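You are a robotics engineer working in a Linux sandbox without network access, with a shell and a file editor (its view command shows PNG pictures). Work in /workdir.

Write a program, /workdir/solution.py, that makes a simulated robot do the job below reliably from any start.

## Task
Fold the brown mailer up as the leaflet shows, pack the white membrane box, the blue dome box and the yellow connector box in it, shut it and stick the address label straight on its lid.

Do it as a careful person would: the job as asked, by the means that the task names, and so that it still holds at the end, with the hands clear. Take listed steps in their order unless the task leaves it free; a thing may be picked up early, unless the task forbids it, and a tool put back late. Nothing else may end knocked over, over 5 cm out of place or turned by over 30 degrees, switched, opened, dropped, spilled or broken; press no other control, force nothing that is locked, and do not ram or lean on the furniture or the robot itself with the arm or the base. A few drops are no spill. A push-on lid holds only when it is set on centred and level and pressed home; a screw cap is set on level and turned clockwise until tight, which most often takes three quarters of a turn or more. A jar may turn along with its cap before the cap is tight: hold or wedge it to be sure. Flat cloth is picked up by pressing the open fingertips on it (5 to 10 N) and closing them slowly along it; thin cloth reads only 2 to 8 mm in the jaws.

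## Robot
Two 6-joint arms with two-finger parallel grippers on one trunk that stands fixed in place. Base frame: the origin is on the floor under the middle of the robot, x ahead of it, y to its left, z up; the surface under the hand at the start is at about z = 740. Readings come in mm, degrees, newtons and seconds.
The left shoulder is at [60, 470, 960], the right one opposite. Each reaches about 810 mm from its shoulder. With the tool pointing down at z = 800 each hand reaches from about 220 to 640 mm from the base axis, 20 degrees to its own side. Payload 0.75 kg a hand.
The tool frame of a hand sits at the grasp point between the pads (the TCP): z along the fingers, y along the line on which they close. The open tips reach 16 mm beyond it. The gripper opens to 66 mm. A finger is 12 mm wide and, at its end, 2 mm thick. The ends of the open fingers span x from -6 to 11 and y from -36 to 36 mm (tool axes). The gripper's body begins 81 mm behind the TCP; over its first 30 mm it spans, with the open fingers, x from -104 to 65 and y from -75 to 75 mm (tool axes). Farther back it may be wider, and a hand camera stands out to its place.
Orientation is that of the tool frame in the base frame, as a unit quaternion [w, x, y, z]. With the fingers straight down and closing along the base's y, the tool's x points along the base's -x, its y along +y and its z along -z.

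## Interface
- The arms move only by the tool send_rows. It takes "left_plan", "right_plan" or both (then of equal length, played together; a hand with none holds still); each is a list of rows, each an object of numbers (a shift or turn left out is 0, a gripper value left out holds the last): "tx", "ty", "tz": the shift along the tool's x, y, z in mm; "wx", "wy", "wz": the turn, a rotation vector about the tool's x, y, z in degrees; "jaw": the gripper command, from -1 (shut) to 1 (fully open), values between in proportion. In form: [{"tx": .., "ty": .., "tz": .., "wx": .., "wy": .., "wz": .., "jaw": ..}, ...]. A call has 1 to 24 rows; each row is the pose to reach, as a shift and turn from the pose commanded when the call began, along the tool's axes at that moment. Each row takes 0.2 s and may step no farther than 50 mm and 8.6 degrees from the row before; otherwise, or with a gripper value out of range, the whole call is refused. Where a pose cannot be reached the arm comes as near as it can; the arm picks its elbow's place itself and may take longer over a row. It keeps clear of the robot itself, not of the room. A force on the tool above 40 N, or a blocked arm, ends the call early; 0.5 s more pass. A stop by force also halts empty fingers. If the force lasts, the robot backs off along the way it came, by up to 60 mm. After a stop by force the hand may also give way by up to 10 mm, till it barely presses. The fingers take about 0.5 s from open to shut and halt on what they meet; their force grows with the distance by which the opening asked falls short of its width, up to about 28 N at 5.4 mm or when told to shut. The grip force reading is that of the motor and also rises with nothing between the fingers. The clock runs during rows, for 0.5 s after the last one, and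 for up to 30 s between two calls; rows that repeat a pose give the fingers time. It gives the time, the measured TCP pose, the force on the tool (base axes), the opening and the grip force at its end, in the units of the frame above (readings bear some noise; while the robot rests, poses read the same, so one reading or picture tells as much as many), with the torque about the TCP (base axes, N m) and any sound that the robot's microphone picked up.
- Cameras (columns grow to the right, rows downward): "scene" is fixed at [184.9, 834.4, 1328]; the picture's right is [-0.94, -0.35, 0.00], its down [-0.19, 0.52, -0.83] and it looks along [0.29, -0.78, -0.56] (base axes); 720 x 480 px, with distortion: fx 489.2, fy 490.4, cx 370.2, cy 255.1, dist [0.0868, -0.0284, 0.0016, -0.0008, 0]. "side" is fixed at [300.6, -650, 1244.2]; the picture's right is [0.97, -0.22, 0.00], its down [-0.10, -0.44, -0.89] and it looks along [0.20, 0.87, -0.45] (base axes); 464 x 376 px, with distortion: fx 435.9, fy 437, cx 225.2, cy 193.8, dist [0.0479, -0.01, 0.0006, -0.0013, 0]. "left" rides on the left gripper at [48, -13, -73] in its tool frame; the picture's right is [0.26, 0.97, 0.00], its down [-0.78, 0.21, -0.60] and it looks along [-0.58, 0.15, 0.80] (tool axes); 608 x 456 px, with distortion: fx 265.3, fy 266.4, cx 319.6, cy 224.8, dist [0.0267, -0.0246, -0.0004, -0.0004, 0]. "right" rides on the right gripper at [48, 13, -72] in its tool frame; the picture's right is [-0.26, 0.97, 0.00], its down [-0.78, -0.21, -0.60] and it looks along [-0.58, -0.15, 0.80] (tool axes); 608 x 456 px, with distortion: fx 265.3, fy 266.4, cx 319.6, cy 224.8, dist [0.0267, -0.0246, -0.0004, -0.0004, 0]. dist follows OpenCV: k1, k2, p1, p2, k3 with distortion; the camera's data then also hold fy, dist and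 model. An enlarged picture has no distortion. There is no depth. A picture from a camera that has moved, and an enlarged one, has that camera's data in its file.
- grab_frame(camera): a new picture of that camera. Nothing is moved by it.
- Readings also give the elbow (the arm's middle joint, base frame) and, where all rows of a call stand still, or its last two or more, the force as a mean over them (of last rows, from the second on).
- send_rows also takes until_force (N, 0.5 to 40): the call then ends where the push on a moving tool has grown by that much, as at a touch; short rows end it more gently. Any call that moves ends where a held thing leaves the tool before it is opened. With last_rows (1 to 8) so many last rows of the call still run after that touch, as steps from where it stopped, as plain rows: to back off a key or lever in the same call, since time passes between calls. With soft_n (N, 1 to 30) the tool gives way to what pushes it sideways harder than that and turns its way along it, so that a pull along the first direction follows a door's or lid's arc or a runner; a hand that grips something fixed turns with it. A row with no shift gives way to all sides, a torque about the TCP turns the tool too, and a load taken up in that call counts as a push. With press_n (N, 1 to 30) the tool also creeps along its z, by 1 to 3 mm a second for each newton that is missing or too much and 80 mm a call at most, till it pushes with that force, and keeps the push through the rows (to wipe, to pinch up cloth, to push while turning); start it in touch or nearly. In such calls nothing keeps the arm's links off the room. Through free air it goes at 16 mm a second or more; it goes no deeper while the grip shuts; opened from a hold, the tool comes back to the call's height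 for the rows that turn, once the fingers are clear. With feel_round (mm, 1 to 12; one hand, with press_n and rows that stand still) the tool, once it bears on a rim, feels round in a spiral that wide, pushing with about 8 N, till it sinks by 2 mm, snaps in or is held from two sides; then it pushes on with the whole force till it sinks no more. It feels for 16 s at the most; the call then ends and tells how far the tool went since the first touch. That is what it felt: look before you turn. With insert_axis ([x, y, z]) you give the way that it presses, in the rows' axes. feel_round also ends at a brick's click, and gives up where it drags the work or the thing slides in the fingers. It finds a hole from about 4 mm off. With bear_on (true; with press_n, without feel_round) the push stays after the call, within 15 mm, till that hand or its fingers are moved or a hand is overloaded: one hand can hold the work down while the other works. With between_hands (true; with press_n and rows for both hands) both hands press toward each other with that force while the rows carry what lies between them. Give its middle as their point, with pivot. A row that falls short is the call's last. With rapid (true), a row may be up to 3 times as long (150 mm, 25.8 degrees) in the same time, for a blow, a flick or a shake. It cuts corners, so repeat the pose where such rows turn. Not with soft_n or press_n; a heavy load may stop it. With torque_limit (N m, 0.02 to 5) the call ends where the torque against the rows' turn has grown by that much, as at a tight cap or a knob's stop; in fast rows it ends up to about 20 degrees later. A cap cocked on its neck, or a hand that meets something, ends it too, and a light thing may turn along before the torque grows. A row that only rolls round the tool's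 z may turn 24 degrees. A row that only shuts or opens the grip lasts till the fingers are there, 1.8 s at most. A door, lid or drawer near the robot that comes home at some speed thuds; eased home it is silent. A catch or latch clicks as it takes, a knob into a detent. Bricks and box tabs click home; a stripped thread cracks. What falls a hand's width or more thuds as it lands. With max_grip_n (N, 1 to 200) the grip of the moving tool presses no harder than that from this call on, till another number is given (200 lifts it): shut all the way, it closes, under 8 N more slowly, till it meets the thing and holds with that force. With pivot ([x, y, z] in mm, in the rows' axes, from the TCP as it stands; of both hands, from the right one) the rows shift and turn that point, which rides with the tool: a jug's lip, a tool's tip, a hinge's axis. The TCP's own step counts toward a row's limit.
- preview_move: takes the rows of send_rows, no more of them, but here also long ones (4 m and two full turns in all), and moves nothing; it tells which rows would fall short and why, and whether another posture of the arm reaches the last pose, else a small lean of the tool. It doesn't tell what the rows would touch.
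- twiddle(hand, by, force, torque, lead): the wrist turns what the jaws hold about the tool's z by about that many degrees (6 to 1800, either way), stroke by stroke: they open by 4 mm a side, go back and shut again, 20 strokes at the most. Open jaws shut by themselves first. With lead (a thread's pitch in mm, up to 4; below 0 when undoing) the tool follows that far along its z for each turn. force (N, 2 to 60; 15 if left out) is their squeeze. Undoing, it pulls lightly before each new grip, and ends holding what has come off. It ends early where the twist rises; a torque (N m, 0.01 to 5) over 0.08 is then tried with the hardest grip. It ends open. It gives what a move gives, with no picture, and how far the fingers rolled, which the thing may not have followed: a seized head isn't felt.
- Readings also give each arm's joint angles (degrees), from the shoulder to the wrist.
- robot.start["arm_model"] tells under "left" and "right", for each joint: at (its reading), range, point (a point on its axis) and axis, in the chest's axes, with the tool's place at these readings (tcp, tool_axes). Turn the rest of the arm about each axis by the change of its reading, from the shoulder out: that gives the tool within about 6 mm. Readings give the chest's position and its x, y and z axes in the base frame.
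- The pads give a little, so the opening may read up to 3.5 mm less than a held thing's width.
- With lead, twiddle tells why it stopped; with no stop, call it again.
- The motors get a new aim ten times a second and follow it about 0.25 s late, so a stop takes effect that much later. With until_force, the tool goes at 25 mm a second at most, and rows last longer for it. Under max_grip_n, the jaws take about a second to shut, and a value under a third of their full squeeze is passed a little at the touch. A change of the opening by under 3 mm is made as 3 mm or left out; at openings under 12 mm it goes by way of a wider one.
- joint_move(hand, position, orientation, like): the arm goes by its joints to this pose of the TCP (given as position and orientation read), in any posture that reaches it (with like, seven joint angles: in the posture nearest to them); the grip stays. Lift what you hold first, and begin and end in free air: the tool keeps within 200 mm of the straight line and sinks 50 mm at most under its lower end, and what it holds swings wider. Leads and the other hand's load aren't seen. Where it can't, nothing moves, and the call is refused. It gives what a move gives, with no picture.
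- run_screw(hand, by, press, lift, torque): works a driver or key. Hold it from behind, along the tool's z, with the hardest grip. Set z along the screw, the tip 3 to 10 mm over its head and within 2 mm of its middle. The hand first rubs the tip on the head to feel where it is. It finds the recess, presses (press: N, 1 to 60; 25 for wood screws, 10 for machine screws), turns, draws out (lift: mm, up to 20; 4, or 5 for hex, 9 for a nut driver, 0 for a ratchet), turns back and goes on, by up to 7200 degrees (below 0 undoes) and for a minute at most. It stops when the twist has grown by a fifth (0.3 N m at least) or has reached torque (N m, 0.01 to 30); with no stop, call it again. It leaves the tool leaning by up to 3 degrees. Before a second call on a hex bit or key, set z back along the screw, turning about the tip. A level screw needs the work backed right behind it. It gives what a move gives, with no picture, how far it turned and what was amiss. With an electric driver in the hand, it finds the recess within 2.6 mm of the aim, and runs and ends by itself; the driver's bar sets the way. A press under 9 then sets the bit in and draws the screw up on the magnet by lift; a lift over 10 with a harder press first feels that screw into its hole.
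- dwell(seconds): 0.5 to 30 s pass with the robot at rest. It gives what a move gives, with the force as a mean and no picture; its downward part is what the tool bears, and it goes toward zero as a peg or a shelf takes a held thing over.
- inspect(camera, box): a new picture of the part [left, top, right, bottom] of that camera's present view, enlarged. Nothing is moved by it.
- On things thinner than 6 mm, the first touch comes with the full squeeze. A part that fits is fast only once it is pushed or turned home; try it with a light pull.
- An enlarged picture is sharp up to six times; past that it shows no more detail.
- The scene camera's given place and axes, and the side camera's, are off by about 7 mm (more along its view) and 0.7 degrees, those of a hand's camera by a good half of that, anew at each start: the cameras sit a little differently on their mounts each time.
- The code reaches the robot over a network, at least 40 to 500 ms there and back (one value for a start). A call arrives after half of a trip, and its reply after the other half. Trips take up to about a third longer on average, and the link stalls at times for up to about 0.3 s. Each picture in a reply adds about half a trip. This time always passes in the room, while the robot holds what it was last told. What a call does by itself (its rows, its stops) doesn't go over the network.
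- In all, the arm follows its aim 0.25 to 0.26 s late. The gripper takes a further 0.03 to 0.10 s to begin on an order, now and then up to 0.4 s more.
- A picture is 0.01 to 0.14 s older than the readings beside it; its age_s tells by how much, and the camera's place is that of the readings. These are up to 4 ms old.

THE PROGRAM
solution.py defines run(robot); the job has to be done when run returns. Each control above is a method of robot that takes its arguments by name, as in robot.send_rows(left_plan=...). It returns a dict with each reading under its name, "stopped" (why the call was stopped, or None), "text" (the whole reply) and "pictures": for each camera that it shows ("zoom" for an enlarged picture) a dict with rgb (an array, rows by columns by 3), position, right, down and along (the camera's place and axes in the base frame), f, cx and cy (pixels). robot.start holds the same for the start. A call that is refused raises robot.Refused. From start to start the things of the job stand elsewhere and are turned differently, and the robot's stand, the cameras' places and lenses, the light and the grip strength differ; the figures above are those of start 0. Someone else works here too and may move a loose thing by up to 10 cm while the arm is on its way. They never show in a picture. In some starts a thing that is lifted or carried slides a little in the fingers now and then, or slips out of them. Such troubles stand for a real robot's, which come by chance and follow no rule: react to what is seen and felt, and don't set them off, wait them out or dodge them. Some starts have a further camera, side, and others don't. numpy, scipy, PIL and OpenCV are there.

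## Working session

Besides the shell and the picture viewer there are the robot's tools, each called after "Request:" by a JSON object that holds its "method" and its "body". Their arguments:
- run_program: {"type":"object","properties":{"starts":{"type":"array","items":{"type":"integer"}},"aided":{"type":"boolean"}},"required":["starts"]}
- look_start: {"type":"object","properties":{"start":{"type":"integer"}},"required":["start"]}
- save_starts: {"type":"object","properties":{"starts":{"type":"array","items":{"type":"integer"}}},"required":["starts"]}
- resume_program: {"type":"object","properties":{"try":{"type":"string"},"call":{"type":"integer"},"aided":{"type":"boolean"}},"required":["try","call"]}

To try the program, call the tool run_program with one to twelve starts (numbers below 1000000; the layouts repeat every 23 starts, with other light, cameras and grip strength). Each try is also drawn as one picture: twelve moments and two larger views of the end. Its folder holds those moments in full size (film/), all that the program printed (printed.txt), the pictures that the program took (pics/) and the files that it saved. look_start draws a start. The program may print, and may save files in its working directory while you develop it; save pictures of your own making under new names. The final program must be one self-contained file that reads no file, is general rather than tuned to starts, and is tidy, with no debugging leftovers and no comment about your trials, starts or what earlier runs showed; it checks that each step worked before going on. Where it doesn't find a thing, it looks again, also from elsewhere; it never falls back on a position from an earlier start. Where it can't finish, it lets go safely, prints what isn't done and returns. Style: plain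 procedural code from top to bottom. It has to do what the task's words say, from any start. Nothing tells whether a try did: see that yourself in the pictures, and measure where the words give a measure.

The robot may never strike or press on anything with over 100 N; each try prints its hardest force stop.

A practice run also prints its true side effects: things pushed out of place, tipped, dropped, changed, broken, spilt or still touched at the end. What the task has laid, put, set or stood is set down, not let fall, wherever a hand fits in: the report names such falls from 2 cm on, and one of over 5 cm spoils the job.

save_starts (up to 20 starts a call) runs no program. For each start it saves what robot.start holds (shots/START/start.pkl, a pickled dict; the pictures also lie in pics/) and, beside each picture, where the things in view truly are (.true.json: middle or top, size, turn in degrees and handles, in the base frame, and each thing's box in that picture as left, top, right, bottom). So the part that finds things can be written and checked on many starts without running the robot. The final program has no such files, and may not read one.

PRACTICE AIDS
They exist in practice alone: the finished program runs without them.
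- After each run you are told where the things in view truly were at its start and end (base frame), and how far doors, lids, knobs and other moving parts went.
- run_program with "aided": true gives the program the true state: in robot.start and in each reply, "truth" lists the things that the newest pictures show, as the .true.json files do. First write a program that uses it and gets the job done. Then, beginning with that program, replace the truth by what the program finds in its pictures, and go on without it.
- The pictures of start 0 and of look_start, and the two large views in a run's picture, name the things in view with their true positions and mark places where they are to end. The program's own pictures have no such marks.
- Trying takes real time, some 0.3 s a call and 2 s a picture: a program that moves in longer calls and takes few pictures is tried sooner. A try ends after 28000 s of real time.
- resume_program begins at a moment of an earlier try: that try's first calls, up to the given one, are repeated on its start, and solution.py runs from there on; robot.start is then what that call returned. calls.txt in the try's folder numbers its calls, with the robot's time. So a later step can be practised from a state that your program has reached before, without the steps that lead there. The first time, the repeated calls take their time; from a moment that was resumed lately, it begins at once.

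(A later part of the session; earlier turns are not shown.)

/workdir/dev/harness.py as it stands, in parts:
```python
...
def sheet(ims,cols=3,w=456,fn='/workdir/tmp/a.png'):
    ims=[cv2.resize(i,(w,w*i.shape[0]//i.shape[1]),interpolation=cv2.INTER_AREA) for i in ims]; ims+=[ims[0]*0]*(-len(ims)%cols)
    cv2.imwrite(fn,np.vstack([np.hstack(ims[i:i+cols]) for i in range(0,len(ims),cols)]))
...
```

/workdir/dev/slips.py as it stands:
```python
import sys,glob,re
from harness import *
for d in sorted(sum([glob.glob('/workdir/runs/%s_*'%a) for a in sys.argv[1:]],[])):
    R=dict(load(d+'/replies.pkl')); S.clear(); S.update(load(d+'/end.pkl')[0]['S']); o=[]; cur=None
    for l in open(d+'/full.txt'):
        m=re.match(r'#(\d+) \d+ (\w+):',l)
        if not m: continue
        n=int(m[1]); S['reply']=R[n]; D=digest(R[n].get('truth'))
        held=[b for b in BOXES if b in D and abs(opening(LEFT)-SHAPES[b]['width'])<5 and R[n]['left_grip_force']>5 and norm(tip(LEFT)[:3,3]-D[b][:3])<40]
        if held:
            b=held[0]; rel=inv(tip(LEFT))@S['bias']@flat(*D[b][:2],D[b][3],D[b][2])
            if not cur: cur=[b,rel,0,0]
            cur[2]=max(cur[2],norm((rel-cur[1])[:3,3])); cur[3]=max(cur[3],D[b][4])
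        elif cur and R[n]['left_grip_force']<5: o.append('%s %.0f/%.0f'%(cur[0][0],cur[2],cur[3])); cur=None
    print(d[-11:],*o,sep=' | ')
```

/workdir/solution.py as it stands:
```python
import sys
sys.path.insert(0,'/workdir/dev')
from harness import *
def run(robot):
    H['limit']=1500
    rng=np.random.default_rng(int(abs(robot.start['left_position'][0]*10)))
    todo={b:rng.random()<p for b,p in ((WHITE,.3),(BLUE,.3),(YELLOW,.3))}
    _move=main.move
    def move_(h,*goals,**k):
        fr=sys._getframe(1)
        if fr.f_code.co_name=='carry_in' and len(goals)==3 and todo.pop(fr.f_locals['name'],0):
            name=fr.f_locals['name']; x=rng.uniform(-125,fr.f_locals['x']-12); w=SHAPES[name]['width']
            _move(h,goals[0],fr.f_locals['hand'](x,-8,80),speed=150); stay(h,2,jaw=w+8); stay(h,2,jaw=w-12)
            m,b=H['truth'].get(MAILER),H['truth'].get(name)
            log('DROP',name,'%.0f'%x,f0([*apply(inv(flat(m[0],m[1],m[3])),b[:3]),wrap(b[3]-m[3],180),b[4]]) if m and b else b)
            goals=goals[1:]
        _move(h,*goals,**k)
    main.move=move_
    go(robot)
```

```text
truly, parts that move: brown mailer right front ear turns from 90 (shut) to 0 (open) degrees: -0 at the start, -0 to 145.2 on the way, 89.4 at the end; brown mailer left inner wall turns from 90 (shut) to 0 (open) degrees: 0 at the start, -0.4 to 108.7 on the way, 96.1 at the end; brown mailer front wall turns from 90 (shut) to 0 (open) degrees: 0 at the start, 0 to 89.8 on the way, 89.2 at the end; brown mailer left wall top turns from 90 (shut) to 0 (open) degrees: 0 at the start, -3.4 to 96.7 on the way, 83 at the end; brown mailer left outer wall turns from 90 (shut) to 0 (open) degrees: -0 at the start, -0.2 to 90.5 on the way, 89.5 at the end; brown mailer right outer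 wall turns from 90 (shut) to 0 (open) degrees: -0 at the start, -6.3 to 90.5 on the way, 89.5 at the end; brown mailer left front ear turns from 90 (shut) to 0 (open) degrees: -0 at the start, -0 to 154.8 on the way, 89.4 at the end; brown mailer right wall top turns from 90 (shut) to 0 (open) degrees: 0 at the start, -4.3 to 93.2 on the way, 79.9 at the end

start 2014: the program ran to its end; ended at 939 s after 665 calls; force stops 0; side effects: none; picture: runs/120_start2014/film.png
truly, at the start (base frame, mm): brown mailer middle [330.0, 114.0, 741.0], turned -83.0 degrees; white membrane box middle [567.0, 364.0, 748.0], turned -159.0 degrees; brown mailer inside top [334.0, 114.0, 743.0], turned -83.0 degrees; blue dome box middle [367.0, 352.0, 748.0], turned 9.0 degrees; yellow connector box middle [479.0, 491.0, 748.0], turned 135.0 degrees; address label middle [389.0, -201.0, 815.0], turned -102.0 degrees; brown mailer right front ear middle [272.0, -5.0, 741.0], turned to -0.0 degrees (shut 90.0, open 0.0); brown mailer right outer wall middle [344.0, -3.0, 741.0], turned to -0.0 degrees (shut 90.0, open 0.0); brown mailer right wall top middle [348.0, -31.0, 741.0], turned to 0.0 degrees (shut 90.0, open 0.0); brown mailer right inner wall middle [351.0, -58.0, 741.0], turned to 0.0 degrees (shut 90.0, open 0.0); brown mailer front wall middle [258.0, 105.0, 741.0], turned to 0.0 degrees (shut 90.0, open 0.0); brown mailer right back ear middle [415.0, 13.0, 741.0], turned to 0.0 degrees (shut 90.0, open 0.0); brown mailer back wall middle [403.0, 123.0, 741.0], turned to -0.0 degrees (shut 90.0, open 0.0); brown mailer right lid wing middle [486.0, 32.0, 741.0], turned to 0.0 degrees (shut 90.0, open 0.0); brown mailer left front ear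 middle [246.0, 215.0, 741.0], turned to -0.0 degrees (shut 90.0, open 0.0); brown mailer lid middle [474.0, 131.0, 741.0], turned to -0.0 degrees (shut 90.0, open 0.0)
truly, at the end (base frame, mm): brown mailer middle [367.0, 105.0, 741.0], turned -78.0 degrees; white membrane box middle [363.0, 126.0, 751.0], turned 102.0 degrees; brown mailer inside top [371.0, 106.0, 743.0], turned -78.0 degrees; blue dome box middle [376.0, 99.0, 767.0], turned -169.0 degrees; yellow connector box middle [365.0, 148.0, 767.0], turned 11.0 degrees; address label middle [373.0, 84.0, 790.0], turned -77.0 degrees; brown mailer left wall top middle [349.0, 194.0, 791.0], turned to 86.1 degrees (shut 90.0, open 0.0); brown mailer left outer wall middle [348.0, 197.0, 766.0], turned to 89.4 degrees (shut 90.0, open 0.0); brown mailer left lid wing middle [351.0, 186.0, 771.0], turned to 89.6 degrees (shut 90.0, open 0.0); label feeder middle [449.0, -214.0, 777.0], turned -102.0 degrees; brown mailer left inner wall middle [349.0, 190.0, 767.0], turned to 93.1 degrees (shut 90.0, open 0.0); brown mailer left back ear middle [375.0, 199.0, 764.0], turned to 89.4 degrees (shut 90.0, open 0.0); brown mailer left front ear middle [321.0, 188.0, 765.0], turned to 89.4 degrees (shut 90.0, open 0.0); brown mailer lid middle [367.0, 105.0, 788.0], turned to 91.5 degrees (shut 90.0, open 0.0); brown mailer back wall middle [414.0, 115.0, 766.0], turned to 91.3 degrees (shut 90.0, open 0.0); brown mailer front wall middle [319.0, 95.0, 766.0], turned to 89.2 degrees (shut 90.0, open 0.0)
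truly, parts that move: brown mailer right front ear turns from 90 (shut) to 0 (open) degrees: -0 at the start, -0 to 168.9 on the way, 89.4 at the end; brown mailer right outer wall turns from 90 (shut) to 0 (open) degrees: -0 at the start, -0.2 to 90.5 on the way, 89.5 at the end; brown mailer right wall top turns from 90 (shut) to 0 (open) degrees: 0 at the start, -4.1 to 93.2 on the way, 81.3 at the end; brown mailer right inner wall turns from 90 (shut) to 0 (open) degrees: 0 at the start, 0 to 110.2 on the way, 97.8 at the end; brown mailer front wall turns from 90 (shut) to 0 (open) degrees: 0 at the start, 0 to 90 on the way, 89.2 at the end; brown mailer right back ear turns from 90 (shut) to 0 (open) degrees: 0 at the start, -69.2 to 164.1 on the way, 89.4 at the end; brown mailer back wall turns from 90 (shut) to 0 (open) degrees: -0 at the start, -0.2 to 159.7 on the way, 91.3 at the end; brown mailer right lid wing turns from 90 (shut) to 0 (open) degrees: 0 at the start, 0 to 172 on the way, 92.4 at the end

start 2015: the program ran to its end; ended at 982 s after 673 calls; force stops 0; side effects: none; picture: runs/120_start2015/film.png
truly, at the start (base frame, mm): brown mailer middle [382.0, 21.0, 741.0], turned -98.0 degrees; white membrane box middle [571.0, 288.0, 748.0], turned 22.0 degrees; brown mailer inside top [386.0, 20.0, 743.0], turned -98.0 degrees; blue dome box middle [337.0, 240.0, 748.0], turned 162.0 degrees; yellow connector box middle [430.0, 267.0, 748.0], turned 77.0 degrees; address label middle [390.0, -335.0, 815.0], turned -106.0 degrees; brown mailer right outer wall middle [367.0, -96.0, 741.0], turned to -0.0 degrees (shut 90.0, open 0.0); brown mailer right wall top middle [363.0, -124.0, 741.0], turned to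 0.0 degrees (shut 90.0, open 0.0); brown mailer right front ear middle [297.0, -79.0, 741.0], turned to -0.0 degrees (shut 90.0, open 0.0); brown mailer right inner wall middle [359.0, -151.0, 741.0], turned to 0.0 degrees (shut 90.0, open 0.0); brown mailer right back ear middle [438.0, -98.0, 741.0], turned to 0.0 degrees (shut 90.0, open 0.0); brown mailer left inner wall middle [406.0, 192.0, 741.0], turned to 0.0 degrees (shut 90.0, open 0.0); brown mailer front wall middle [310.0, 31.0, 741.0], turned to 0.0 degrees (shut 90.0, open 0.0); brown mailer left wall top middle [402.0, 165.0, 741.0], turned to 0.0 degrees (shut 90.0, open 0.0); brown mailer back wall middle [455.0, 11.0, 741.0], turned to -0.0 degrees (shut 90.0, open 0.0); brown mailer right lid wing middle [513.0, -97.0, 741.0], turned to 0.0 degrees (shut 90.0, open 0.0)
truly, at the end (base frame, mm): brown mailer middle [371.0, 103.0, 741.0], turned -79.0 degrees; white membrane box middle [367.0, 123.0, 751.0], turned -79.0 degrees; brown mailer inside top [375.0, 104.0, 743.0], turned -79.0 degrees; blue dome box middle [378.0, 95.0, 767.0], turned 10.0 degrees; yellow connector box middle [366.0, 144.0, 767.0], turned 11.0 degrees; address label middle [373.0, 80.0, 790.0], turned -78.0 degrees; brown mailer left wall top middle [354.0, 192.0, 791.0], turned to 84.7 degrees (shut 90.0, open 0.0); label feeder middle [449.0, -352.0, 777.0], turned -106.0 degrees; brown mailer left outer wall middle [353.0, 195.0, 766.0], turned to 89.4 degrees (shut 90.0, open 0.0); brown mailer left lid wing middle [356.0, 183.0, 771.0], turned to 92.4 degrees (shut 90.0, open 0.0); brown mailer left inner wall middle [355.0, 188.0, 767.0], turned to 94.4 degrees (shut 90.0, open 0.0); brown mailer left back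 ear middle [381.0, 197.0, 764.0], turned to 89.4 degrees (shut 90.0, open 0.0); brown mailer left front ear middle [326.0, 186.0, 765.0], turned to 89.4 degrees (shut 90.0, open 0.0); brown mailer lid middle [371.0, 103.0, 788.0], turned to 91.5 degrees (shut 90.0, open 0.0); brown mailer back wall middle [418.0, 112.0, 766.0], turned to 91.4 degrees (shut 90.0, open 0.0); brown mailer front wall middle [323.0, 94.0, 766.0], turned to 89.2 degrees (shut 90.0, open 0.0)
truly, parts that move: brown mailer right outer wall turns from 90 (shut) to 0 (open) degrees: -0 at the start, -0.2 to 90.5 on the way, 89.4 at the end; brown mailer right wall top turns from 90 (shut) to 0 (open) degrees: 0 at the start, -3.9 to 93.2 on the way, 83.7 at the end; brown mailer right front ear turns from 90 (shut) to 0 (open) degrees: -0 at the start, -0 to 154.7 on the way, 89.4 at the end; brown mailer right inner wall turns from 90 (shut) to 0 (open) degrees: 0 at the start, -0.1 to 109.6 on the way, 95.4 at the end; brown mailer right back ear turns from 90 (shut) to 0 (open) degrees: 0 at the start, -72 to 165.8 on the way, 89.4 at the end; brown mailer left inner wall turns from 90 (shut) to 0 (open) degrees: 0 at the start, 0 to 109.2 on the way, 94.4 at the end; brown mailer front wall turns from 90 (shut) to 0 (open) degrees: 0 at the start, 0 to 89.9 on the way, 89.2 at the end; brown mailer left wall top turns from 90 (shut) to 0 (open) degrees: 0 at the start, -3.2 to 94 on the way, 84.7 at the end

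start 2016: the program ran to its end; ended at 934 s after 642 calls; force stops 10, the hardest at 50 N; side effects: none; picture: runs/120_start2016/film.png
truly, at the start (base frame, mm): brown mailer middle [420.0, 46.0, 741.0], turned -19.0 degrees; white membrane box middle [610.0, 255.0, 748.0], turned -54.0 degrees; brown mailer inside top [421.0, 49.0, 743.0], turned -19.0 degrees; blue dome box middle [304.0, 238.0, 748.0], turned -105.0 degrees; yellow connector box middle [470.0, 370.0, 748.0], turned 154.0 degrees; address label middle [297.0, -247.0, 815.0], turned -121.0 degrees; brown mailer tuck flap middle [488.0, 246.0, 741.0], turned to -0.0 degrees (shut 90.0, open 0.0); brown mailer left lid wing middle [373.0, 215.0, 741.0], turned to 0.0 degrees (shut 90.0, open 0.0); brown mailer lid middle [466.0, 182.0, 741.0], turned to -0.0 degrees (shut 90.0, open 0.0); brown mailer left front ear middle [292.0, 13.0, 741.0], turned to -0.0 degrees (shut 90.0, open 0.0); brown mailer front wall middle [397.0, -23.0, 741.0], turned to 0.0 degrees (shut 90.0, open 0.0); brown mailer left back ear middle [338.0, 149.0, 741.0], turned to 0.0 degrees (shut 90.0, open 0.0); brown mailer left outer wall middle [308.0, 84.0, 741.0], turned to -0.0 degrees (shut 90.0, open 0.0); brown mailer back wall middle [444.0, 115.0, 741.0], turned to -0.0 degrees (shut 90.0, open 0.0); brown mailer left wall top middle [282.0, 92.0, 741.0], turned to -0.0 degrees (shut 90.0, open 0.0); brown mailer right lid wing middle [561.0, 151.0, 741.0], turned to 0.0 degrees (shut 90.0, open 0.0)
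truly, at the end (base frame, mm): brown mailer middle [386.0, 10.0, 741.0], turned -87.0 degrees; white membrane box middle [386.0, 29.0, 751.0], turned -87.0 degrees; brown mailer inside top [390.0, 11.0, 743.0], turned -87.0 degrees; blue dome box middle [591.0, 402.0, 748.0], turned 0.0 degrees; yellow connector box middle [593.0, 361.0, 748.0], turned 163.0 degrees; address label middle [297.0, -246.0, 815.0], turned -121.0 degrees; label feeder middle [349.0, -278.0, 777.0], turned -121.0 degrees; brown mailer left lid wing middle [445.0, 100.0, 839.0], turned to 73.9 degrees (shut 90.0, open 0.0); brown mailer right lid wing middle [453.0, -68.0, 840.0], turned to 92.4 degrees (shut 90.0, open 0.0); brown mailer left wall top middle [382.0, 101.0, 791.0], turned to 81.6 degrees (shut 90.0, open 0.0); brown mailer right wall top middle [391.0, -80.0, 791.0], turned to 81.4 degrees (shut 90.0, open 0.0); brown mailer left outer wall middle [381.0, 104.0, 766.0], turned to 89.5 degrees (shut 90.0, open 0.0); brown mailer left front ear middle [353.0, 99.0, 765.0], turned to 89.4 degrees (shut 90.0, open 0.0); brown mailer right front ear middle [362.0, -81.0, 765.0], turned to 89.4 degrees (shut 90.0, open 0.0); brown mailer right outer wall middle [391.0, -83.0, 766.0], turned to 89.5 degrees (shut 90.0, open 0.0); brown mailer left inner wall middle [382.0, 97.0, 768.0], turned to 97.4 degrees (shut 90.0, open 0.0)
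truly, parts that move: brown mailer tuck flap turns from 90 (shut) to 0 (open) degrees: -0 at the start, -20 to 109.2 on the way, 60.8 at the end; brown mailer left lid wing turns from 90 (shut) to 0 (open) degrees: 0 at the start, 0 to 172 on the way, 73.9 at the end; brown mailer lid turns from 90 (shut) to 0 (open) degrees: -0 at the start, -62.8 to 24.7 on the way, -34 at the end; brown mailer left front ear turns from 90 (shut) to 0 (open) degrees: -0 at the start, -0 to 152 on the way, 89.4 at the end; brown mailer front wall turns from 90 (shut) to 0 (open) degrees: 0 at the start, 0 to 90.2 on the way, 89 at the end; brown mailer left back ear turns from 90 (shut) to 0 (open) degrees: 0 at the start, -36.4 to 163.9 on the way, 89.4 at the end; brown mailer left outer wall turns from 90 (shut) to 0 (open) degrees: -0 at the start, -0.2 to 90.5 on the way, 89.5 at the end; brown mailer back wall turns from 90 (shut) to 0 (open) degrees: -0 at the start, -0.1 to 159.8 on the way, 88.9 at the end

start 2017: the program ran to its end; ended at 909 s after 739 calls; force stops 0; side effects: none; picture: runs/120_start2017/film.png
truly, at the start (base frame, mm): brown mailer middle [459.0, 50.0, 741.0], turned 101.0 degrees; white membrane box middle [535.0, 269.0, 748.0], turned 148.0 degrees; brown mailer inside top [455.0, 49.0, 743.0], turned 101.0 degrees; blue dome box middle [443.0, 331.0, 748.0], turned 90.0 degrees; yellow connector box middle [342.0, 227.0, 748.0], turned -81.0 degrees; address label middle [404.0, -292.0, 815.0], turned -110.0 degrees; brown mailer left lid wing middle [335.0, -76.0, 741.0], turned to 0.0 degrees (shut 90.0, open 0.0); brown mailer left back ear middle [410.0, -73.0, 741.0], turned to 0.0 degrees (shut 90.0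, open 0.0); brown mailer lid middle [317.0, 22.0, 741.0], turned to -0.0 degrees (shut 90.0, open 0.0); brown mailer back wall middle [387.0, 36.0, 741.0], turned to -0.0 degrees (shut 90.0, open 0.0); brown mailer tuck flap middle [250.0, 9.0, 741.0], turned to -0.0 degrees (shut 90.0, open 0.0); brown mailer left outer wall middle [481.0, -66.0, 741.0], turned to -0.0 degrees (shut 90.0, open 0.0); brown mailer left wall top middle [487.0, -93.0, 741.0], turned to -0.0 degrees (shut 90.0, open 0.0); brown mailer left inner wall middle [492.0, -120.0, 741.0], turned to 0.0 degrees (shut 90.0, open 0.0); brown mailer right inner wall middle [425.0, 219.0, 741.0], turned to 0.0 degrees (shut 90.0, open 0.0); brown mailer right wall top middle [431.0, 193.0, 741.0], turned to 0.0 degrees (shut 90.0, open 0.0)
truly, at the end (base frame, mm): brown mailer middle [369.0, 108.0, 741.0], turned -79.0 degrees; white membrane box middle [360.0, 116.0, 751.0], turned 103.0 degrees; brown mailer inside top [372.0, 109.0, 743.0], turned -79.0 degrees; blue dome box middle [375.0, 99.0, 767.0], turned 11.0 degrees; yellow connector box middle [366.0, 149.0, 767.0], turned -169.0 degrees; address label middle [373.0, 87.0, 790.0], turned -78.0 degrees; brown mailer left wall top middle [351.0, 197.0, 790.0], turned to 92.3 degrees (shut 90.0, open 0.0); label feeder middle [461.0, -313.0, 777.0], turned -110.0 degrees; brown mailer left outer wall middle [350.0, 200.0, 766.0], turned to 89.4 degrees (shut 90.0, open 0.0); brown mailer left lid wing middle [353.0, 188.0, 771.0], turned to 91.8 degrees (shut 90.0, open 0.0); brown mailer left inner wall middle [352.0, 193.0, 767.0], turned to 86.8 degrees (shut 90.0, open 0.0); brown mailer left back ear middle [378.0, 202.0, 764.0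], turned to 89.4 degrees (shut 90.0, open 0.0); brown mailer left front ear middle [323.0, 191.0, 765.0], turned to 89.4 degrees (shut 90.0, open 0.0); brown mailer lid middle [369.0, 108.0, 788.0], turned to 91.5 degrees (shut 90.0, open 0.0); brown mailer back wall middle [416.0, 118.0, 766.0], turned to 91.3 degrees (shut 90.0, open 0.0); brown mailer front wall middle [321.0, 99.0, 766.0], turned to 89.2 degrees (shut 90.0, open 0.0)
truly, parts that move: brown mailer left lid wing turns from 90 (shut) to 0 (open) degrees: 0 at the start, 0 to 172 on the way, 91.8 at the end; brown mailer left back ear turns from 90 (shut) to 0 (open) degrees: 0 at the start, -33.8 to 165 on the way, 89.4 at the end; brown mailer lid turns from 90 (shut) to 0 (open) degrees: -0 at the start, -61 to 91.5 on the way, 91.5 at the end; brown mailer back wall turns from 90 (shut) to 0 (open) degrees: -0 at the start, -0.1 to 159.1 on the way, 91.3 at the end; brown mailer tuck flap turns from 90 (shut) to 0 (open) degrees: -0 at the start, -17.8 to 114.5 on the way, 88 at the end; brown mailer left outer wall turns from 90 (shut) to 0 (open) degrees: -0 at the start, -0.2 to 90.5 on the way, 89.4 at the end; brown mailer left wall top turns from 90 (shut) to 0 (open) degrees: -0 at the start, -3.4 to 99.6 on the way, 92.3 at the end; brown mailer left inner wall turns from 90 (shut) to 0 (open) degrees: 0 at the start, -0.3 to 107.6 on the way, 86.8 at the end

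start 2018: the program ran to its end; ended at 1605 s after 942 calls; force stops 0; side effects: none; picture: runs/120_start2018/film.png
truly, at the start (base frame, mm): brown mailer middle [436.0, 117.0, 741.0], turned 69.0 degrees; white membrane box middle [462.0, 342.0, 748.0], turned -164.0 degrees; brown mailer inside top [433.0, 118.0, 743.0], turned 69.0 degrees; blue dome box middle [291.0, 375.0, 748.0], turned -80.0 degrees; yellow connector box middle [291.0, -107.0, 748.0], turned -51.0 degrees; address label middle [431.0, -264.0, 815.0], turned -127.0 degrees; brown mailer right back ear middle [410.0, 246.0, 741.0], turned to 0.0 degrees (shut 90.0, open 0.0); brown mailer right lid wing middle [337.0, 262.0, 741.0], turned to 0.0 degrees (shut 90.0, open 0.0); brown mailer left inner wall middle [373.0, -44.0, 741.0], turned to 0.0 degrees (shut 90.0, open 0.0); brown mailer left wall top middle [383.0, -19.0, 741.0], turned to 0.0 degrees (shut 90.0, open 0.0); brown mailer left outer wall middle [393.0, 7.0, 741.0], turned to -0.0 degrees (shut 90.0, open 0.0); brown mailer left back ear middle [329.0, 40.0, 741.0], turned to 0.0 degrees (shut 90.0, open 0.0); brown mailer right wall top middle [490.0, 252.0, 741.0], turned to 0.0 degrees (shut 90.0, open 0.0); brown mailer right outer wall middle [479.0, 226.0, 741.0], turned to -0.0 degrees (shut 90.0, open 0.0); brown mailer right inner wall middle [499.0, 278.0, 741.0], turned to 0.0 degrees (shut 90.0, open 0.0); brown mailer left front ear middle [463.0, -13.0, 741.0], turned to -0.0 degrees (shut 90.0, open 0.0)
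truly, at the end (base frame, mm): brown mailer middle [381.0, 123.0, 741.0], turned -90.0 degrees; white membrane box middle [391.0, 112.0, 751.0], turned 99.0 degrees; brown mailer inside top [385.0, 123.0, 743.0], turned -90.0 degrees; blue dome box middle [394.0, 94.0, 767.0], turned 3.0 degrees; yellow connector box middle [374.0, 173.0, 759.0], turned -171.0 degrees; address label middle [431.0, -264.0, 815.0], turned -127.0 degrees; brown mailer left lid wing middle [442.0, 205.0, 840.0], turned to 92.4 degrees (shut 90.0, open 0.0); brown mailer tuck flap middle [472.0, 124.0, 888.0], turned to 59.9 degrees (shut 90.0, open 0.0); brown mailer left wall top middle [381.0, 213.0, 790.0], turned to 91.4 degrees (shut 90.0, open 0.0); brown mailer left front ear middle [353.0, 213.0, 765.0], turned to 89.4 degrees (shut 90.0, open 0.0); brown mailer lid middle [456.0, 124.0, 830.0], turned to -33.0 degrees (shut 90.0, open 0.0); brown mailer left outer wall middle [381.0, 217.0, 766.0], turned to 89.4 degrees (shut 90.0, open 0.0); brown mailer left inner wall middle [381.0, 210.0, 767.0], turned to 87.8 degrees (shut 90.0, open 0.0); brown mailer front wall middle [333.0, 123.0, 766.0], turned to 89.6 degrees (shut 90.0, open 0.0); brown mailer left back ear middle [409.0, 213.0, 765.0], turned to 89.4 degrees (shut 90.0, open 0.0); brown mailer right lid wing middle [443.0, 42.0, 840.0], turned to 92.3 degrees (shut 90.0, open 0.0)
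truly, parts that move: brown mailer right back ear turns from 90 (shut) to 0 (open) degrees: 0 at the start, -70.4 to 161.4 on the way, 89.4 at the end; brown mailer right lid wing turns from 90 (shut) to 0 (open) degrees: 0 at the start, 0 to 172 on the way, 92.3 at the end; brown mailer left inner wall turns from 90 (shut) to 0 (open) degrees: 0 at the start, -0.2 to 109.1 on the way, 87.8 at the end; brown mailer left wall top turns from 90 (shut) to 0 (open) degrees: 0 at the start, -3.1 to 98.3 on the way, 91.4 at the end; brown mailer left outer wall turns from 90 (shut) to 0 (open) degrees: -0 at the start, -0.3 to 90.5 on the way, 89.4 at the end; brown mailer left back ear turns from 90 (shut) to 0 (open) degrees: 0 at the start, -37.8 to 163.8 on the way, 89.4 at the end; brown mailer right wall top turns from 90 (shut) to 0 (open) degrees: 0 at the start, -3.4 to 91.8 on the way, 85.1 at the end; brown mailer right outer wall turns from 90 (shut) to 0 (open) degrees: -0 at the start, -0.2 to 90.5 on the way, 89.4 at the end

start 2020: the program ran to its end; ended at 1046 s after 780 calls; force stops 2, the hardest at 40 N; side effects: none; picture: runs/120_start2020/film.png
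truly, at the start (base frame, mm): brown mailer middle [349.0, -29.0, 741.0], turned -79.0 degrees; white membrane box middle [643.0, 263.0, 748.0], turned -21.0 degrees; brown mailer inside top [353.0, -28.0, 743.0], turned -79.0 degrees; blue dome box middle [531.0, 245.0, 748.0], turned -61.0 degrees; yellow connector box middle [395.0, 218.0, 748.0], turned 145.0 degrees; address label middle [434.0, -215.0, 815.0], turned -87.0 degrees; brown mailer right outer wall middle [372.0, -145.0, 741.0], turned to -0.0 degrees (shut 90.0, open 0.0); brown mailer front wall middle [278.0, -43.0, 741.0], turned to 0.0 degrees (shut 90.0, open 0.0); brown mailer right front ear middle [300.0, -151.0, 741.0], turned to -0.0 degrees (shut 90.0, open 0.0); brown mailer right wall top middle [377.0, -172.0, 741.0], turned to 0.0 degrees (shut 90.0, open 0.0); brown mailer right back ear middle [441.0, -124.0, 741.0], turned to 0.0 degrees (shut 90.0, open 0.0); brown mailer back wall middle [421.0, -15.0, 741.0], turned to -0.0 degrees (shut 90.0, open 0.0); brown mailer right inner wall middle [383.0, -199.0, 741.0], turned to 0.0 degrees (shut 90.0, open 0.0); label feeder middle [495.0, -212.0, 777.0], turned -87.0 degrees; brown mailer left inner wall middle [316.0, 141.0, 741.0], turned to 0.0 degrees (shut 90.0, open 0.0); brown mailer left wall top middle [321.0, 114.0, 741.0], turned to 0.0 degrees (shut 90.0, open 0.0)
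truly, at the end (base frame, mm): brown mailer middle [364.0, 101.0, 741.0], turned -80.0 degrees; white membrane box middle [359.0, 121.0, 751.0], turned -80.0 degrees; brown mailer inside top [368.0, 102.0, 743.0], turned -80.0 degrees; blue dome box middle [372.0, 92.0, 767.0], turned -171.0 degrees; yellow connector box middle [362.0, 143.0, 767.0], turned -170.0 degrees; address label middle [366.0, 81.0, 790.0], turned -79.0 degrees; brown mailer left wall top middle [348.0, 190.0, 791.0], turned to 81.1 degrees (shut 90.0, open 0.0); brown mailer left outer wall middle [347.0, 193.0, 766.0], turned to 89.5 degrees (shut 90.0, open 0.0); brown mailer left lid wing middle [350.0, 181.0, 771.0], turned to 92.0 degrees (shut 90.0, open 0.0); brown mailer left inner wall middle [349.0, 186.0, 768.0], turned to 98.0 degrees (shut 90.0, open 0.0); brown mailer left back ear middle [375.0, 195.0, 764.0], turned to 89.4 degrees (shut 90.0, open 0.0); brown mailer left front ear middle [320.0, 185.0, 765.0], turned to 89.4 degrees (shut 90.0, open 0.0); label feeder middle [495.0, -212.0, 777.0], turned -88.0 degrees; brown mailer lid middle [364.0, 101.0, 788.0], turned to 91.5 degrees (shut 90.0, open 0.0); brown mailer back wall middle [411.0, 109.0, 766.0], turned to 91.3 degrees (shut 90.0, open 0.0); brown mailer front wall middle [316.0, 92.0, 766.0], turned to 89.2 degrees (shut 90.0, open 0.0)
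truly, parts that move: brown mailer right outer wall turns from 90 (shut) to 0 (open) degrees: -0 at the start, -0.2 to 90.5 on the way, 89.5 at the end; brown mailer front wall turns from 90 (shut) to 0 (open) degrees: 0 at the start, 0 to 90.1 on the way, 89.2 at the end; brown mailer right front ear turns from 90 (shut) to 0 (open) degrees: -0 at the start, -0 to 159.2 on the way, 89.4 at the end; brown mailer right wall top turns from 90 (shut) to 0 (open) degrees: 0 at the start, -4.8 to 92.9 on the way, 80.4 at the end; brown mailer right back ear turns from 90 (shut) to 0 (open) degrees: 0 at the start, -68.9 to 165.9 on the way, 89.4 at the end; brown mailer back wall turns from 90 (shut) to 0 (open) degrees: -0 at the start, -0.1 to 159.5 on the way, 91.3 at the end; brown mailer right inner wall turns from 90 (shut) to 0 (open) degrees: 0 at the start, 0 to 110.4 on the way, 98.6 at the end; brown mailer left inner wall turns from 90 (shut) to 0 (open) degrees: 0 at the start, 0 to 111 on the way, 98 at the end

start 2021: the program ran to its end; ended at 797 s after 594 calls; force stops 2, the hardest at 40 N; side effects: none; picture: runs/120_start2021/film.png
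truly, at the start (base frame, mm): brown mailer middle [457.0, 0.0, 741.0], turned 56.0 degrees; white membrane box middle [482.0, 308.0, 748.0], turned -120.0 degrees; brown mailer inside top [454.0, 2.0, 743.0], turned 56.0 degrees; blue dome box middle [343.0, 379.0, 748.0], turned -104.0 degrees; yellow connector box middle [640.0, 222.0, 748.0], turned -173.0 degrees; address label middle [359.0, -267.0, 815.0], turned -77.0 degrees; brown mailer left wall top middle [374.0, -121.0, 741.0], turned to 0.0 degrees (shut 90.0, open 0.0); brown mailer left inner wall middle [359.0, -143.0, 741.0], turned to 0.0 degrees (shut 90.0, open 0.0); brown mailer left back ear middle [335.0, -51.0, 741.0], turned to 0.0 degrees (shut 90.0, open 0.0); brown mailer left outer wall middle [390.0, -98.0, 741.0], turned to -0.0 degrees (shut 90.0, open 0.0); label feeder middle [418.0, -254.0, 777.0], turned -77.0 degrees; brown mailer left lid wing middle [281.0, 0.0, 741.0], turned to 0.0 degrees (shut 90.0, open 0.0); brown mailer left front ear middle [453.0, -132.0, 741.0], turned to -0.0 degrees (shut 90.0, open 0.0); brown mailer right lid wing middle [394.0, 164.0, 741.0], turned to 0.0 degrees (shut 90.0, open 0.0); brown mailer right back ear middle [461.0, 131.0, 741.0], turned to 0.0 degrees (shut 90.0, open 0.0); brown mailer back wall middle [397.0, 41.0, 741.0], turned to -0.0 degrees (shut 90.0, open 0.0)
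truly, at the end (base frame, mm): brown mailer middle [417.0, -2.0, 790.0], turned -54.0 degrees; white membrane box middle [369.0, 167.0, 748.0], turned -93.0 degrees; brown mailer inside top [419.0, -1.0, 786.0], turned -54.0 degrees; blue dome box middle [594.0, 401.0, 748.0], turned 0.0 degrees; yellow connector box middle [594.0, 347.0, 748.0], turned -180.0 degrees; address label middle [359.0, -267.0, 815.0], turned -77.0 degrees; label feeder middle [418.0, -254.0, 777.0], turned -77.0 degrees; brown mailer left front ear middle [383.0, 84.0, 818.0], turned to 89.4 degrees (shut 90.0, open 0.0); brown mailer left wall top middle [405.0, 100.0, 791.0], turned to 84.6 degrees (shut 90.0, open 0.0); brown mailer left outer wall middle [383.0, 88.0, 790.0], turned to 89.4 degrees (shut 90.0, open 0.0); brown mailer left inner wall middle [388.0, 83.0, 790.0], turned to 94.5 degrees (shut 90.0, open 0.0); brown mailer left lid wing middle [445.0, 126.0, 759.0], turned to 71.6 degrees (shut 90.0, open 0.0); brown mailer right front ear middle [489.0, -62.0, 818.0], turned to 89.4 degrees (shut 90.0, open 0.0); brown mailer left back ear middle [384.0, 85.0, 762.0], turned to 89.4 degrees (shut 90.0, open 0.0); brown mailer front wall middle [437.0, 12.0, 839.0], turned to 89.6 degrees (shut 90.0, open 0.0); brown mailer right outer wall middle [492.0, -63.0, 790.0], turned to 89.4 degrees (shut 90.0, open 0.0)
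truly, parts that move: brown mailer left wall top turns from 90 (shut) to 0 (open) degrees: 0 at the start, -2.7 to 93.2 on the way, 84.6 at the end; brown mailer left inner wall turns from 90 (shut) to 0 (open) degrees: 0 at the start, -0.3 to 109 on the way, 94.5 at the end; brown mailer left back ear turns from 90 (shut) to 0 (open) degrees: 0 at the start, -34.4 to 165.1 on the way, 89.4 at the end; brown mailer left outer wall turns from 90 (shut) to 0 (open) degrees: -0 at the start, -0.4 to 90.5 on the way, 89.4 at the end; brown mailer left lid wing turns from 90 (shut) to 0 (open) degrees: 0 at the start, 0 to 172 on the way, 71.6 at the end; brown mailer left front ear turns from 90 (shut) to 0 (open) degrees: -0 at the start, -0 to 153.2 on the way, 89.4 at the end; brown mailer right lid wing turns from 90 (shut) to 0 (open) degrees: 0 at the start, 0 to 172 on the way, 91.3 at the end; brown mailer right back ear turns from 90 (shut) to 0 (open) degrees: 0 at the start, -68.7 to 165.3 on the way, 89.4 at the end

start 2022: the program ran to its end; ended at 903 s after 741 calls; force stops 0; side effects: none; picture: runs/120_start2022/film.png
truly, at the start (base frame, mm): brown mailer middle [410.0, -32.0, 741.0], turned 33.0 degrees; white membrane box middle [438.0, 266.0, 748.0], turned 80.0 degrees; brown mailer inside top [408.0, -28.0, 743.0], turned 33.0 degrees; blue dome box middle [361.0, 384.0, 748.0], turned -18.0 degrees; yellow connector box middle [604.0, 254.0, 748.0], turned 141.0 degrees; address label middle [307.0, -271.0, 815.0], turned -107.0 degrees; brown mailer left outer wall middle [311.0, -95.0, 741.0], turned to -0.0 degrees (shut 90.0, open 0.0); brown mailer left wall top middle [288.0, -110.0, 741.0], turned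 to -0.0 degrees (shut 90.0, open 0.0); brown mailer left front ear middle [356.0, -152.0, 741.0], turned to -0.0 degrees (shut 90.0, open 0.0); brown mailer left back ear middle [279.0, -31.0, 741.0], turned to 0.0 degrees (shut 90.0, open 0.0); brown mailer left inner wall middle [265.0, -125.0, 741.0], turned to 0.0 degrees (shut 90.0, open 0.0); brown mailer front wall middle [450.0, -93.0, 741.0], turned to 0.0 degrees (shut 90.0, open 0.0); brown mailer back wall middle [371.0, 30.0, 741.0], turned to -0.0 degrees (shut 90.0, open 0.0); brown mailer right lid wing middle [416.0, 144.0, 741.0], turned to 0.0 degrees (shut 90.0, open 0.0); brown mailer tuck flap middle [296.0, 147.0, 741.0], turned to -0.0 degrees (shut 90.0, open 0.0); brown mailer left lid wing middle [248.0, 37.0, 741.0], turned to 0.0 degrees (shut 90.0, open 0.0)
truly, at the end (base frame, mm): brown mailer middle [369.0, 102.0, 741.0], turned -80.0 degrees; white membrane box middle [369.0, 112.0, 751.0], turned 101.0 degrees; brown mailer inside top [372.0, 103.0, 743.0], turned -80.0 degrees; blue dome box middle [380.0, 96.0, 767.0], turned -170.0 degrees; yellow connector box middle [369.0, 145.0, 767.0], turned 10.0 degrees; address label middle [370.0, 83.0, 790.0], turned -79.0 degrees; label feeder middle [365.0, -288.0, 777.0], turned -107.0 degrees; brown mailer left wall top middle [352.0, 191.0, 791.0], turned to 90.0 degrees (shut 90.0, open 0.0); brown mailer left outer wall middle [352.0, 195.0, 766.0], turned to 89.4 degrees (shut 90.0, open 0.0); brown mailer left lid wing middle [355.0, 183.0, 771.0], turned to 90.9 degrees (shut 90.0, open 0.0); brown mailer left inner wall middle [353.0, 187.0, 767.0], turned to 89.2 degrees (shut 90.0, open 0.0); brown mailer left back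 ear middle [379.0, 196.0, 764.0], turned to 89.4 degrees (shut 90.0, open 0.0); brown mailer left front ear middle [325.0, 186.0, 765.0], turned to 89.4 degrees (shut 90.0, open 0.0); brown mailer lid middle [369.0, 103.0, 788.0], turned to 91.5 degrees (shut 90.0, open 0.0); brown mailer back wall middle [416.0, 111.0, 766.0], turned to 91.3 degrees (shut 90.0, open 0.0); brown mailer front wall middle [320.0, 94.0, 766.0], turned to 89.2 degrees (shut 90.0, open 0.0)
truly, parts that move: brown mailer left outer wall turns from 90 (shut) to 0 (open) degrees: -0 at the start, -0.2 to 90.5 on the way, 89.4 at the end; brown mailer left wall top turns from 90 (shut) to 0 (open) degrees: -0 at the start, -3 to 97.9 on the way, 90 at the end; brown mailer left front ear turns from 90 (shut) to 0 (open) degrees: -0 at the start, -0 to 150.1 on the way, 89.4 at the end; brown mailer left back ear turns from 90 (shut) to 0 (open) degrees: 0 at the start, -36.2 to 164.8 on the way, 89.4 at the end; brown mailer left inner wall turns from 90 (shut) to 0 (open) degrees: 0 at the start, -0.1 to 108 on the way, 89.2 at the end; brown mailer front wall turns from 90 (shut) to 0 (open) degrees: 0 at the start, 0 to 90 on the way, 89.2 at the end; brown mailer back wall turns from 90 (shut) to 0 (open) degrees: -0 at the start, -0.1 to 160 on the way, 91.3 at the end; brown mailer right lid wing turns from 90 (shut) to 0 (open) degrees: 0 at the start, 0 to 172 on the way, 91.8 at the end

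start 2023: the program ran to its end; ended at 1729 s after 1076 calls; force stops 0; side effects: none; picture: runs/120_start2023/film.png
truly, at the start (base frame, mm): brown mailer middle [410.0, 43.0, 741.0], turned -104.0 degrees; white membrane box middle [599.0, 172.0, 748.0], turned -39.0 degrees; brown mailer inside top [413.0, 43.0, 743.0], turned -104.0 degrees; blue dome box middle [551.0, 281.0, 748.0], turned 0.0 degrees; yellow connector box middle [419.0, 321.0, 748.0], turned -159.0 degrees; address label middle [585.0, -258.0, 815.0], turned -83.0 degrees; brown mailer right front ear middle [314.0, -47.0, 741.0], turned to -0.0 degrees (shut 90.0, open 0.0); brown mailer right outer wall middle [382.0, -71.0, 741.0], turned to -0.0 degrees (shut 90.0, open 0.0); brown mailer right wall top middle [375.0, -98.0, 741.0], turned to 0.0 degrees (shut 90.0, open 0.0); brown mailer right inner wall middle [369.0, -125.0, 741.0], turned to 0.0 degrees (shut 90.0, open 0.0); brown mailer right back ear middle [453.0, -81.0, 741.0], turned to 0.0 degrees (shut 90.0, open 0.0); brown mailer front wall middle [339.0, 60.0, 741.0], turned to 0.0 degrees (shut 90.0, open 0.0); brown mailer left front ear middle [366.0, 168.0, 741.0], turned to -0.0 degrees (shut 90.0, open 0.0); brown mailer left wall top middle [444.0, 185.0, 741.0], turned to 0.0 degrees (shut 90.0, open 0.0); brown mailer back wall middle [481.0, 26.0, 741.0], turned to -0.0 degrees (shut 90.0, open 0.0); brown mailer left outer wall middle [437.0, 158.0, 741.0], turned to -0.0 degrees (shut 90.0, open 0.0)
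truly, at the end (base frame, mm): brown mailer middle [363.0, 123.0, 741.0], turned -91.0 degrees; white membrane box middle [368.0, 117.0, 751.0], turned -87.0 degrees; brown mailer inside top [367.0, 123.0, 743.0], turned -91.0 degrees; blue dome box middle [371.0, 100.0, 767.0], turned -179.0 degrees; yellow connector box middle [354.0, 178.0, 759.0], turned 3.0 degrees; address label middle [585.0, -258.0, 815.0], turned -83.0 degrees; brown mailer left lid wing middle [425.0, 203.0, 840.0], turned to 93.0 degrees (shut 90.0, open 0.0); brown mailer tuck flap middle [453.0, 122.0, 888.0], turned to 59.2 degrees (shut 90.0, open 0.0); brown mailer left wall top middle [365.0, 214.0, 791.0], turned to 84.6 degrees (shut 90.0, open 0.0); brown mailer lid middle [438.0, 122.0, 830.0], turned to -32.1 degrees (shut 90.0, open 0.0); brown mailer left front ear middle [337.0, 214.0, 765.0], turned to 89.4 degrees (shut 90.0, open 0.0); brown mailer left inner wall middle [365.0, 210.0, 767.0], turned to 94.5 degrees (shut 90.0, open 0.0); brown mailer left outer wall middle [365.0, 217.0, 766.0], turned to 89.4 degrees (shut 90.0, open 0.0); brown mailer front wall middle [315.0, 124.0, 766.0], turned to 89.5 degrees (shut 90.0, open 0.0); brown mailer left back ear middle [393.0, 213.0, 765.0], turned to 89.4 degrees (shut 90.0, open 0.0); brown mailer right lid wing middle [422.0, 41.0, 840.0], turned to 92.2 degrees (shut 90.0, open 0.0)
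truly, parts that move: brown mailer right front ear turns from 90 (shut) to 0 (open) degrees: -0 at the start, -0 to 159.5 on the way, 89.4 at the end; brown mailer right outer wall turns from 90 (shut) to 0 (open) degrees: -0 at the start, -0.2 to 90.5 on the way, 89.5 at the end; brown mailer right wall top turns from 90 (shut) to 0 (open) degrees: 0 at the start, -3.2 to 96.2 on the way, 79.6 at the end; brown mailer right inner wall turns from 90 (shut) to 0 (open) degrees: 0 at the start, 0 to 110.2 on the way, 99.4 at the end; brown mailer right back ear turns from 90 (shut) to 0 (open) degrees: 0 at the start, -71.7 to 164.8 on the way, 89.4 at the end; brown mailer front wall turns from 90 (shut) to 0 (open) degrees: 0 at the start, 0 to 89.9 on the way, 89.5 at the end; brown mailer left front ear turns from 90 (shut) to 0 (open) degrees: -0 at the start, -0 to 149.9 on the way, 89.4 at the end; brown mailer left wall top turns from 90 (shut) to 0 (open) degrees: 0 at the start, -2.4 to 97.9 on the way, 84.6 at the end
```

```bash
cd /workdir; cp dev/main114.py solution.py; for d in runs/120_*; do echo $d; grep -E 'DROP|TROUBLE|GAVE|FAIL' $d/out.txt | cut -c1-170; done
```

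```text
runs/120_start2013
DROP white box -107 -113,-7,43,0,48
runs/120_start2014
runs/120_start2015
runs/120_start2016
DROP white box -93 -107,-6,48,0,61
#590 TROUBLE stopped in row 1 (right hand): the force on the tool passed its limit  pack:1519 shove:1498 move_:17
#610 TROUBLE stopped in row 1 (right hand): the force on the tool passed its limit  pack:1519 shove:1498 move_:17
#630 TROUBLE stopped in row 1 (right hand): the force on the tool passed its limit  pack:1519 shove:1498 move_:17
GAVE UP
runs/120_start2017
DROP white box -48 -44,-10,36,0,31
runs/120_start2018
DROP blue box -118 -117,-7,8,89,0
DROP yellow box -82 -72,-7,18,-83,90
#784 TROUBLE the yellow box does not get into the mailer pack:1524
#942 TROUBLE the yellow box does not get into the mailer pack:1524
FAIL RuntimeError('time limit') carry_out:1739 clear_:137
runs/120_start2020
DROP white box -113 -114,-10,42,0,47
DROP yellow box -119 -119,-5,8,-90,0
runs/120_start2021
DROP white box -94 -106,-9,48,0,61
#540 TROUBLE the mailer is not where it should be pack:1521 look:744
#562 TROUBLE the mailer is nowhere to be seen look_afresh:757
#584 TROUBLE the mailer is nowhere to be seen look_afresh:757
GAVE UP
runs/120_start2022
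runs/120_start2023
DROP white box -76 -157,-4,8,0,0
DROP yellow box -86 -69,-10,20,-89,126
#760 TROUBLE the yellow box does not get into the mailer pack:1524
#918 TROUBLE the yellow box does not get into the mailer pack:1524
#1076 TROUBLE the yellow box does not get into the mailer pack:1524
FAIL RuntimeError('time limit') carry_out:1739 clear_:137
runs/120_start69
DROP white box -110 -114,-7,41,0,46
runs/120_start72
```

```bash
cd /workdir; for s in 2013 2016 2021; do echo "--- $s"; awk '/DROP white/{f=1} /== pack the blue|TROUBLE/{if(f)exit} f' runs/120_start$s/out.txt | cut -c1-130; done; dev/py /workdir/dev/slips.py 110 111 | cut -c1-200 | head -20; cat > tmp/v.py <<'E'
from harness import *
ims=[]
for a in sys.argv[2:]:
    d,ns=a.split(':')
    for n in ns.split(','):
        im=cv2.imread(f'/workdir/runs/{d}/v{int(n):03d}.png'); cv2.putText(im,a.split('start')[1].split(':')[0]+' #'+n,(5,22),0,.8,(0,255,255),2); ims.append(im)
w=int(sys.argv[1]); sheet(ims,1380//w,w)
E
```

```text
--- 2013
DROP white box -107 -113,-7,43,0,48
#542 pack:1521 LOOK 0.92/240 was -1.3,0.3,-0.3 is -1.1,-1.9,-0.3 lbe=89+9 li=96-6 lt=83+8
#542 pack:1521 white box LOST 0.45 0.36/30 379,208,-174 21.8,-29.1,-84.7
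#554 pack:1523 white box ok 0.68 0.50/54 369,233,-72 12.0,-3.6,17.8
#556 approach:856 white box ok 0.72 0.65/55 365,226,-79 8.1,-10.7,10.7
#557 send:234 STOP l4 force 40 N
#566 approach:856 white box ok 0.81 0.99/120 364,306,-85 0.9,-2.2,0.1
#573 carry_in:1478 LOOK 0.99/198 was -9.1,43.1,-2.3 is -0.7,-0.0,0.6 lbe=89+9 li=96-6 lt=83+8
#580 pack:1521 LOOK 0.99/257 was 0.3,-1.0,0.6 is -1.3,-1.7,0.4 lbe=89+9 li=96-6 lt=83+9
#580 pack:1521 white box ok 0.68 0.97/61 374,88,-86 -2.8,0.2,0.1
--- 2016
DROP white box -93 -107,-6,48,0,61
#546 pack:1521 LOOK 0.93/353 was -21.9,102.9,-2.3 is -0.3,1.1,0.3 lbe=89+10 lfe=89+8 li=97-7 lt=82+11 lw=74+13 ri=98-8 rt=82+9
#546 pack:1521 white box LOST 0.24 0.00/0 468,104,-60 103.0,-60.9,29.9
#558 pack:1523 white box ok 0.86 0.95/86 365,165,-89 -0.2,0.0,0.5
#560 approach:856 white box ok 0.67 0.84/101 366,163,-89 1.1,-1.8,0.6
#567 carry_in:1478 LOOK 0.99/156 was -0.3,1.1,0.3 is 0.7,0.2,0.1 lbe=89+10 lfe=89+8 li=97-7 lt=82+11 lw=74+13
#574 pack:1521 LOOK 0.99/260 was 0.7,-1.8,0.1 is 0.6,-0.2,-0.0 lbe=89+10 lfe=89+8 li=97-7 lt=82+11 lw=74+12
#574 pack:1521 white box LOST 0.28 0.48/49 385,29,-86 -0.7,0.5,1.3
#586 pack:1523 white box ok 0.83 0.97/155 386,27,-87 0.2,-1.4,-0.0
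#588 send:234 STOP r8 force 40 N
#589 send:234 STOP r1 force 48 N
#590 send:234 STOP r1 force 48 N
--- 2021
DROP white box -94 -106,-9,48,0,61
#540 pack:1521 LOST 0.35/116 was -47.6,113.3,-35.7 is -47.6,113.3,-35.7 lbe=89+22 lfe=89+10 li=94-4 lt=85+11 lw=72+18
110_start23 | y 1/0 | b 2/1 | y 3/1 | w 4/0
110_start28 | b 3/0 | w 3/0 | y 1/1 | b 4/1 | y 4/2 | w 3/1
110_start29 | w 3/1 | b 3/0 | y 1/0 | b 3/1 | y 4/0 | w 2/0
110_start31 | y 1/0 | b 1/1 | w 1/0 | b 2/1 | y 2/1 | y 2/0 | w 5/1
110_start35 | w 3/0 | b 1/1 | y 2/0 | b 4/1 | y 4/0 | w 3/1
110_start37 | b 2/1 | y 3/1 | w 1/0 | b 4/0 | y 3/1 | w 3/1
110_start39 | y 6/1 | b 6/1 | w 2/0
110_start41 | w 1/0 | b 2/0 | y 3/1 | b 4/1 | y 4/1 | w 4/1
110_start42 | y 2/1 | b 2/0 | w 1/0 | b 6/0 | y 6/1 | w 4/0
110_start43 | b 2/0 | w 2/0 | y 1/0 | b 2/1 | y 2/1 | w 2/1
110_start44 | b 2/0 | w 5/0 | y 1/0 | b 5/1 | y 5/1 | w 4/0
110_start45 | y 1/0 | b 1/0 | w 0/0 | b 2/1 | y 2/1 | w 2/1
111_start24 | b 2/0 | w 2/1 | y 2/1 | b 5/1 | y 4/0 | w 3/1
111_start25 | w 3/1 | b 6/0 | y 2/0 | b 4/1 | y 4/1 | w 3/1
111_start26 | y 2/1 | w 1/0 | b 2/1 | y 4/2 | w 2/1
111_start27 | b 1/0 | y 1/0 | w 4/0 | b 2/0 | y 3/1 | w 1/0
111_start30 | y 3/0 | b 2/0 | w 4/0 | b 5/1 | y 7/1 | w 5/0
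111_start32 | y 1/1 | b 1/0 | w 2/0 | b 4/1 | y 4/0 | w 2/0
111_start33 | w 1/1 | y 2/1 | b 0/1 | b 1/1 | y 2/1 | w 2/1
111_start34 | w 4/1 | b 2/0 | y 4/1 | b 5/1 | y 6/1 | w 4/1
```

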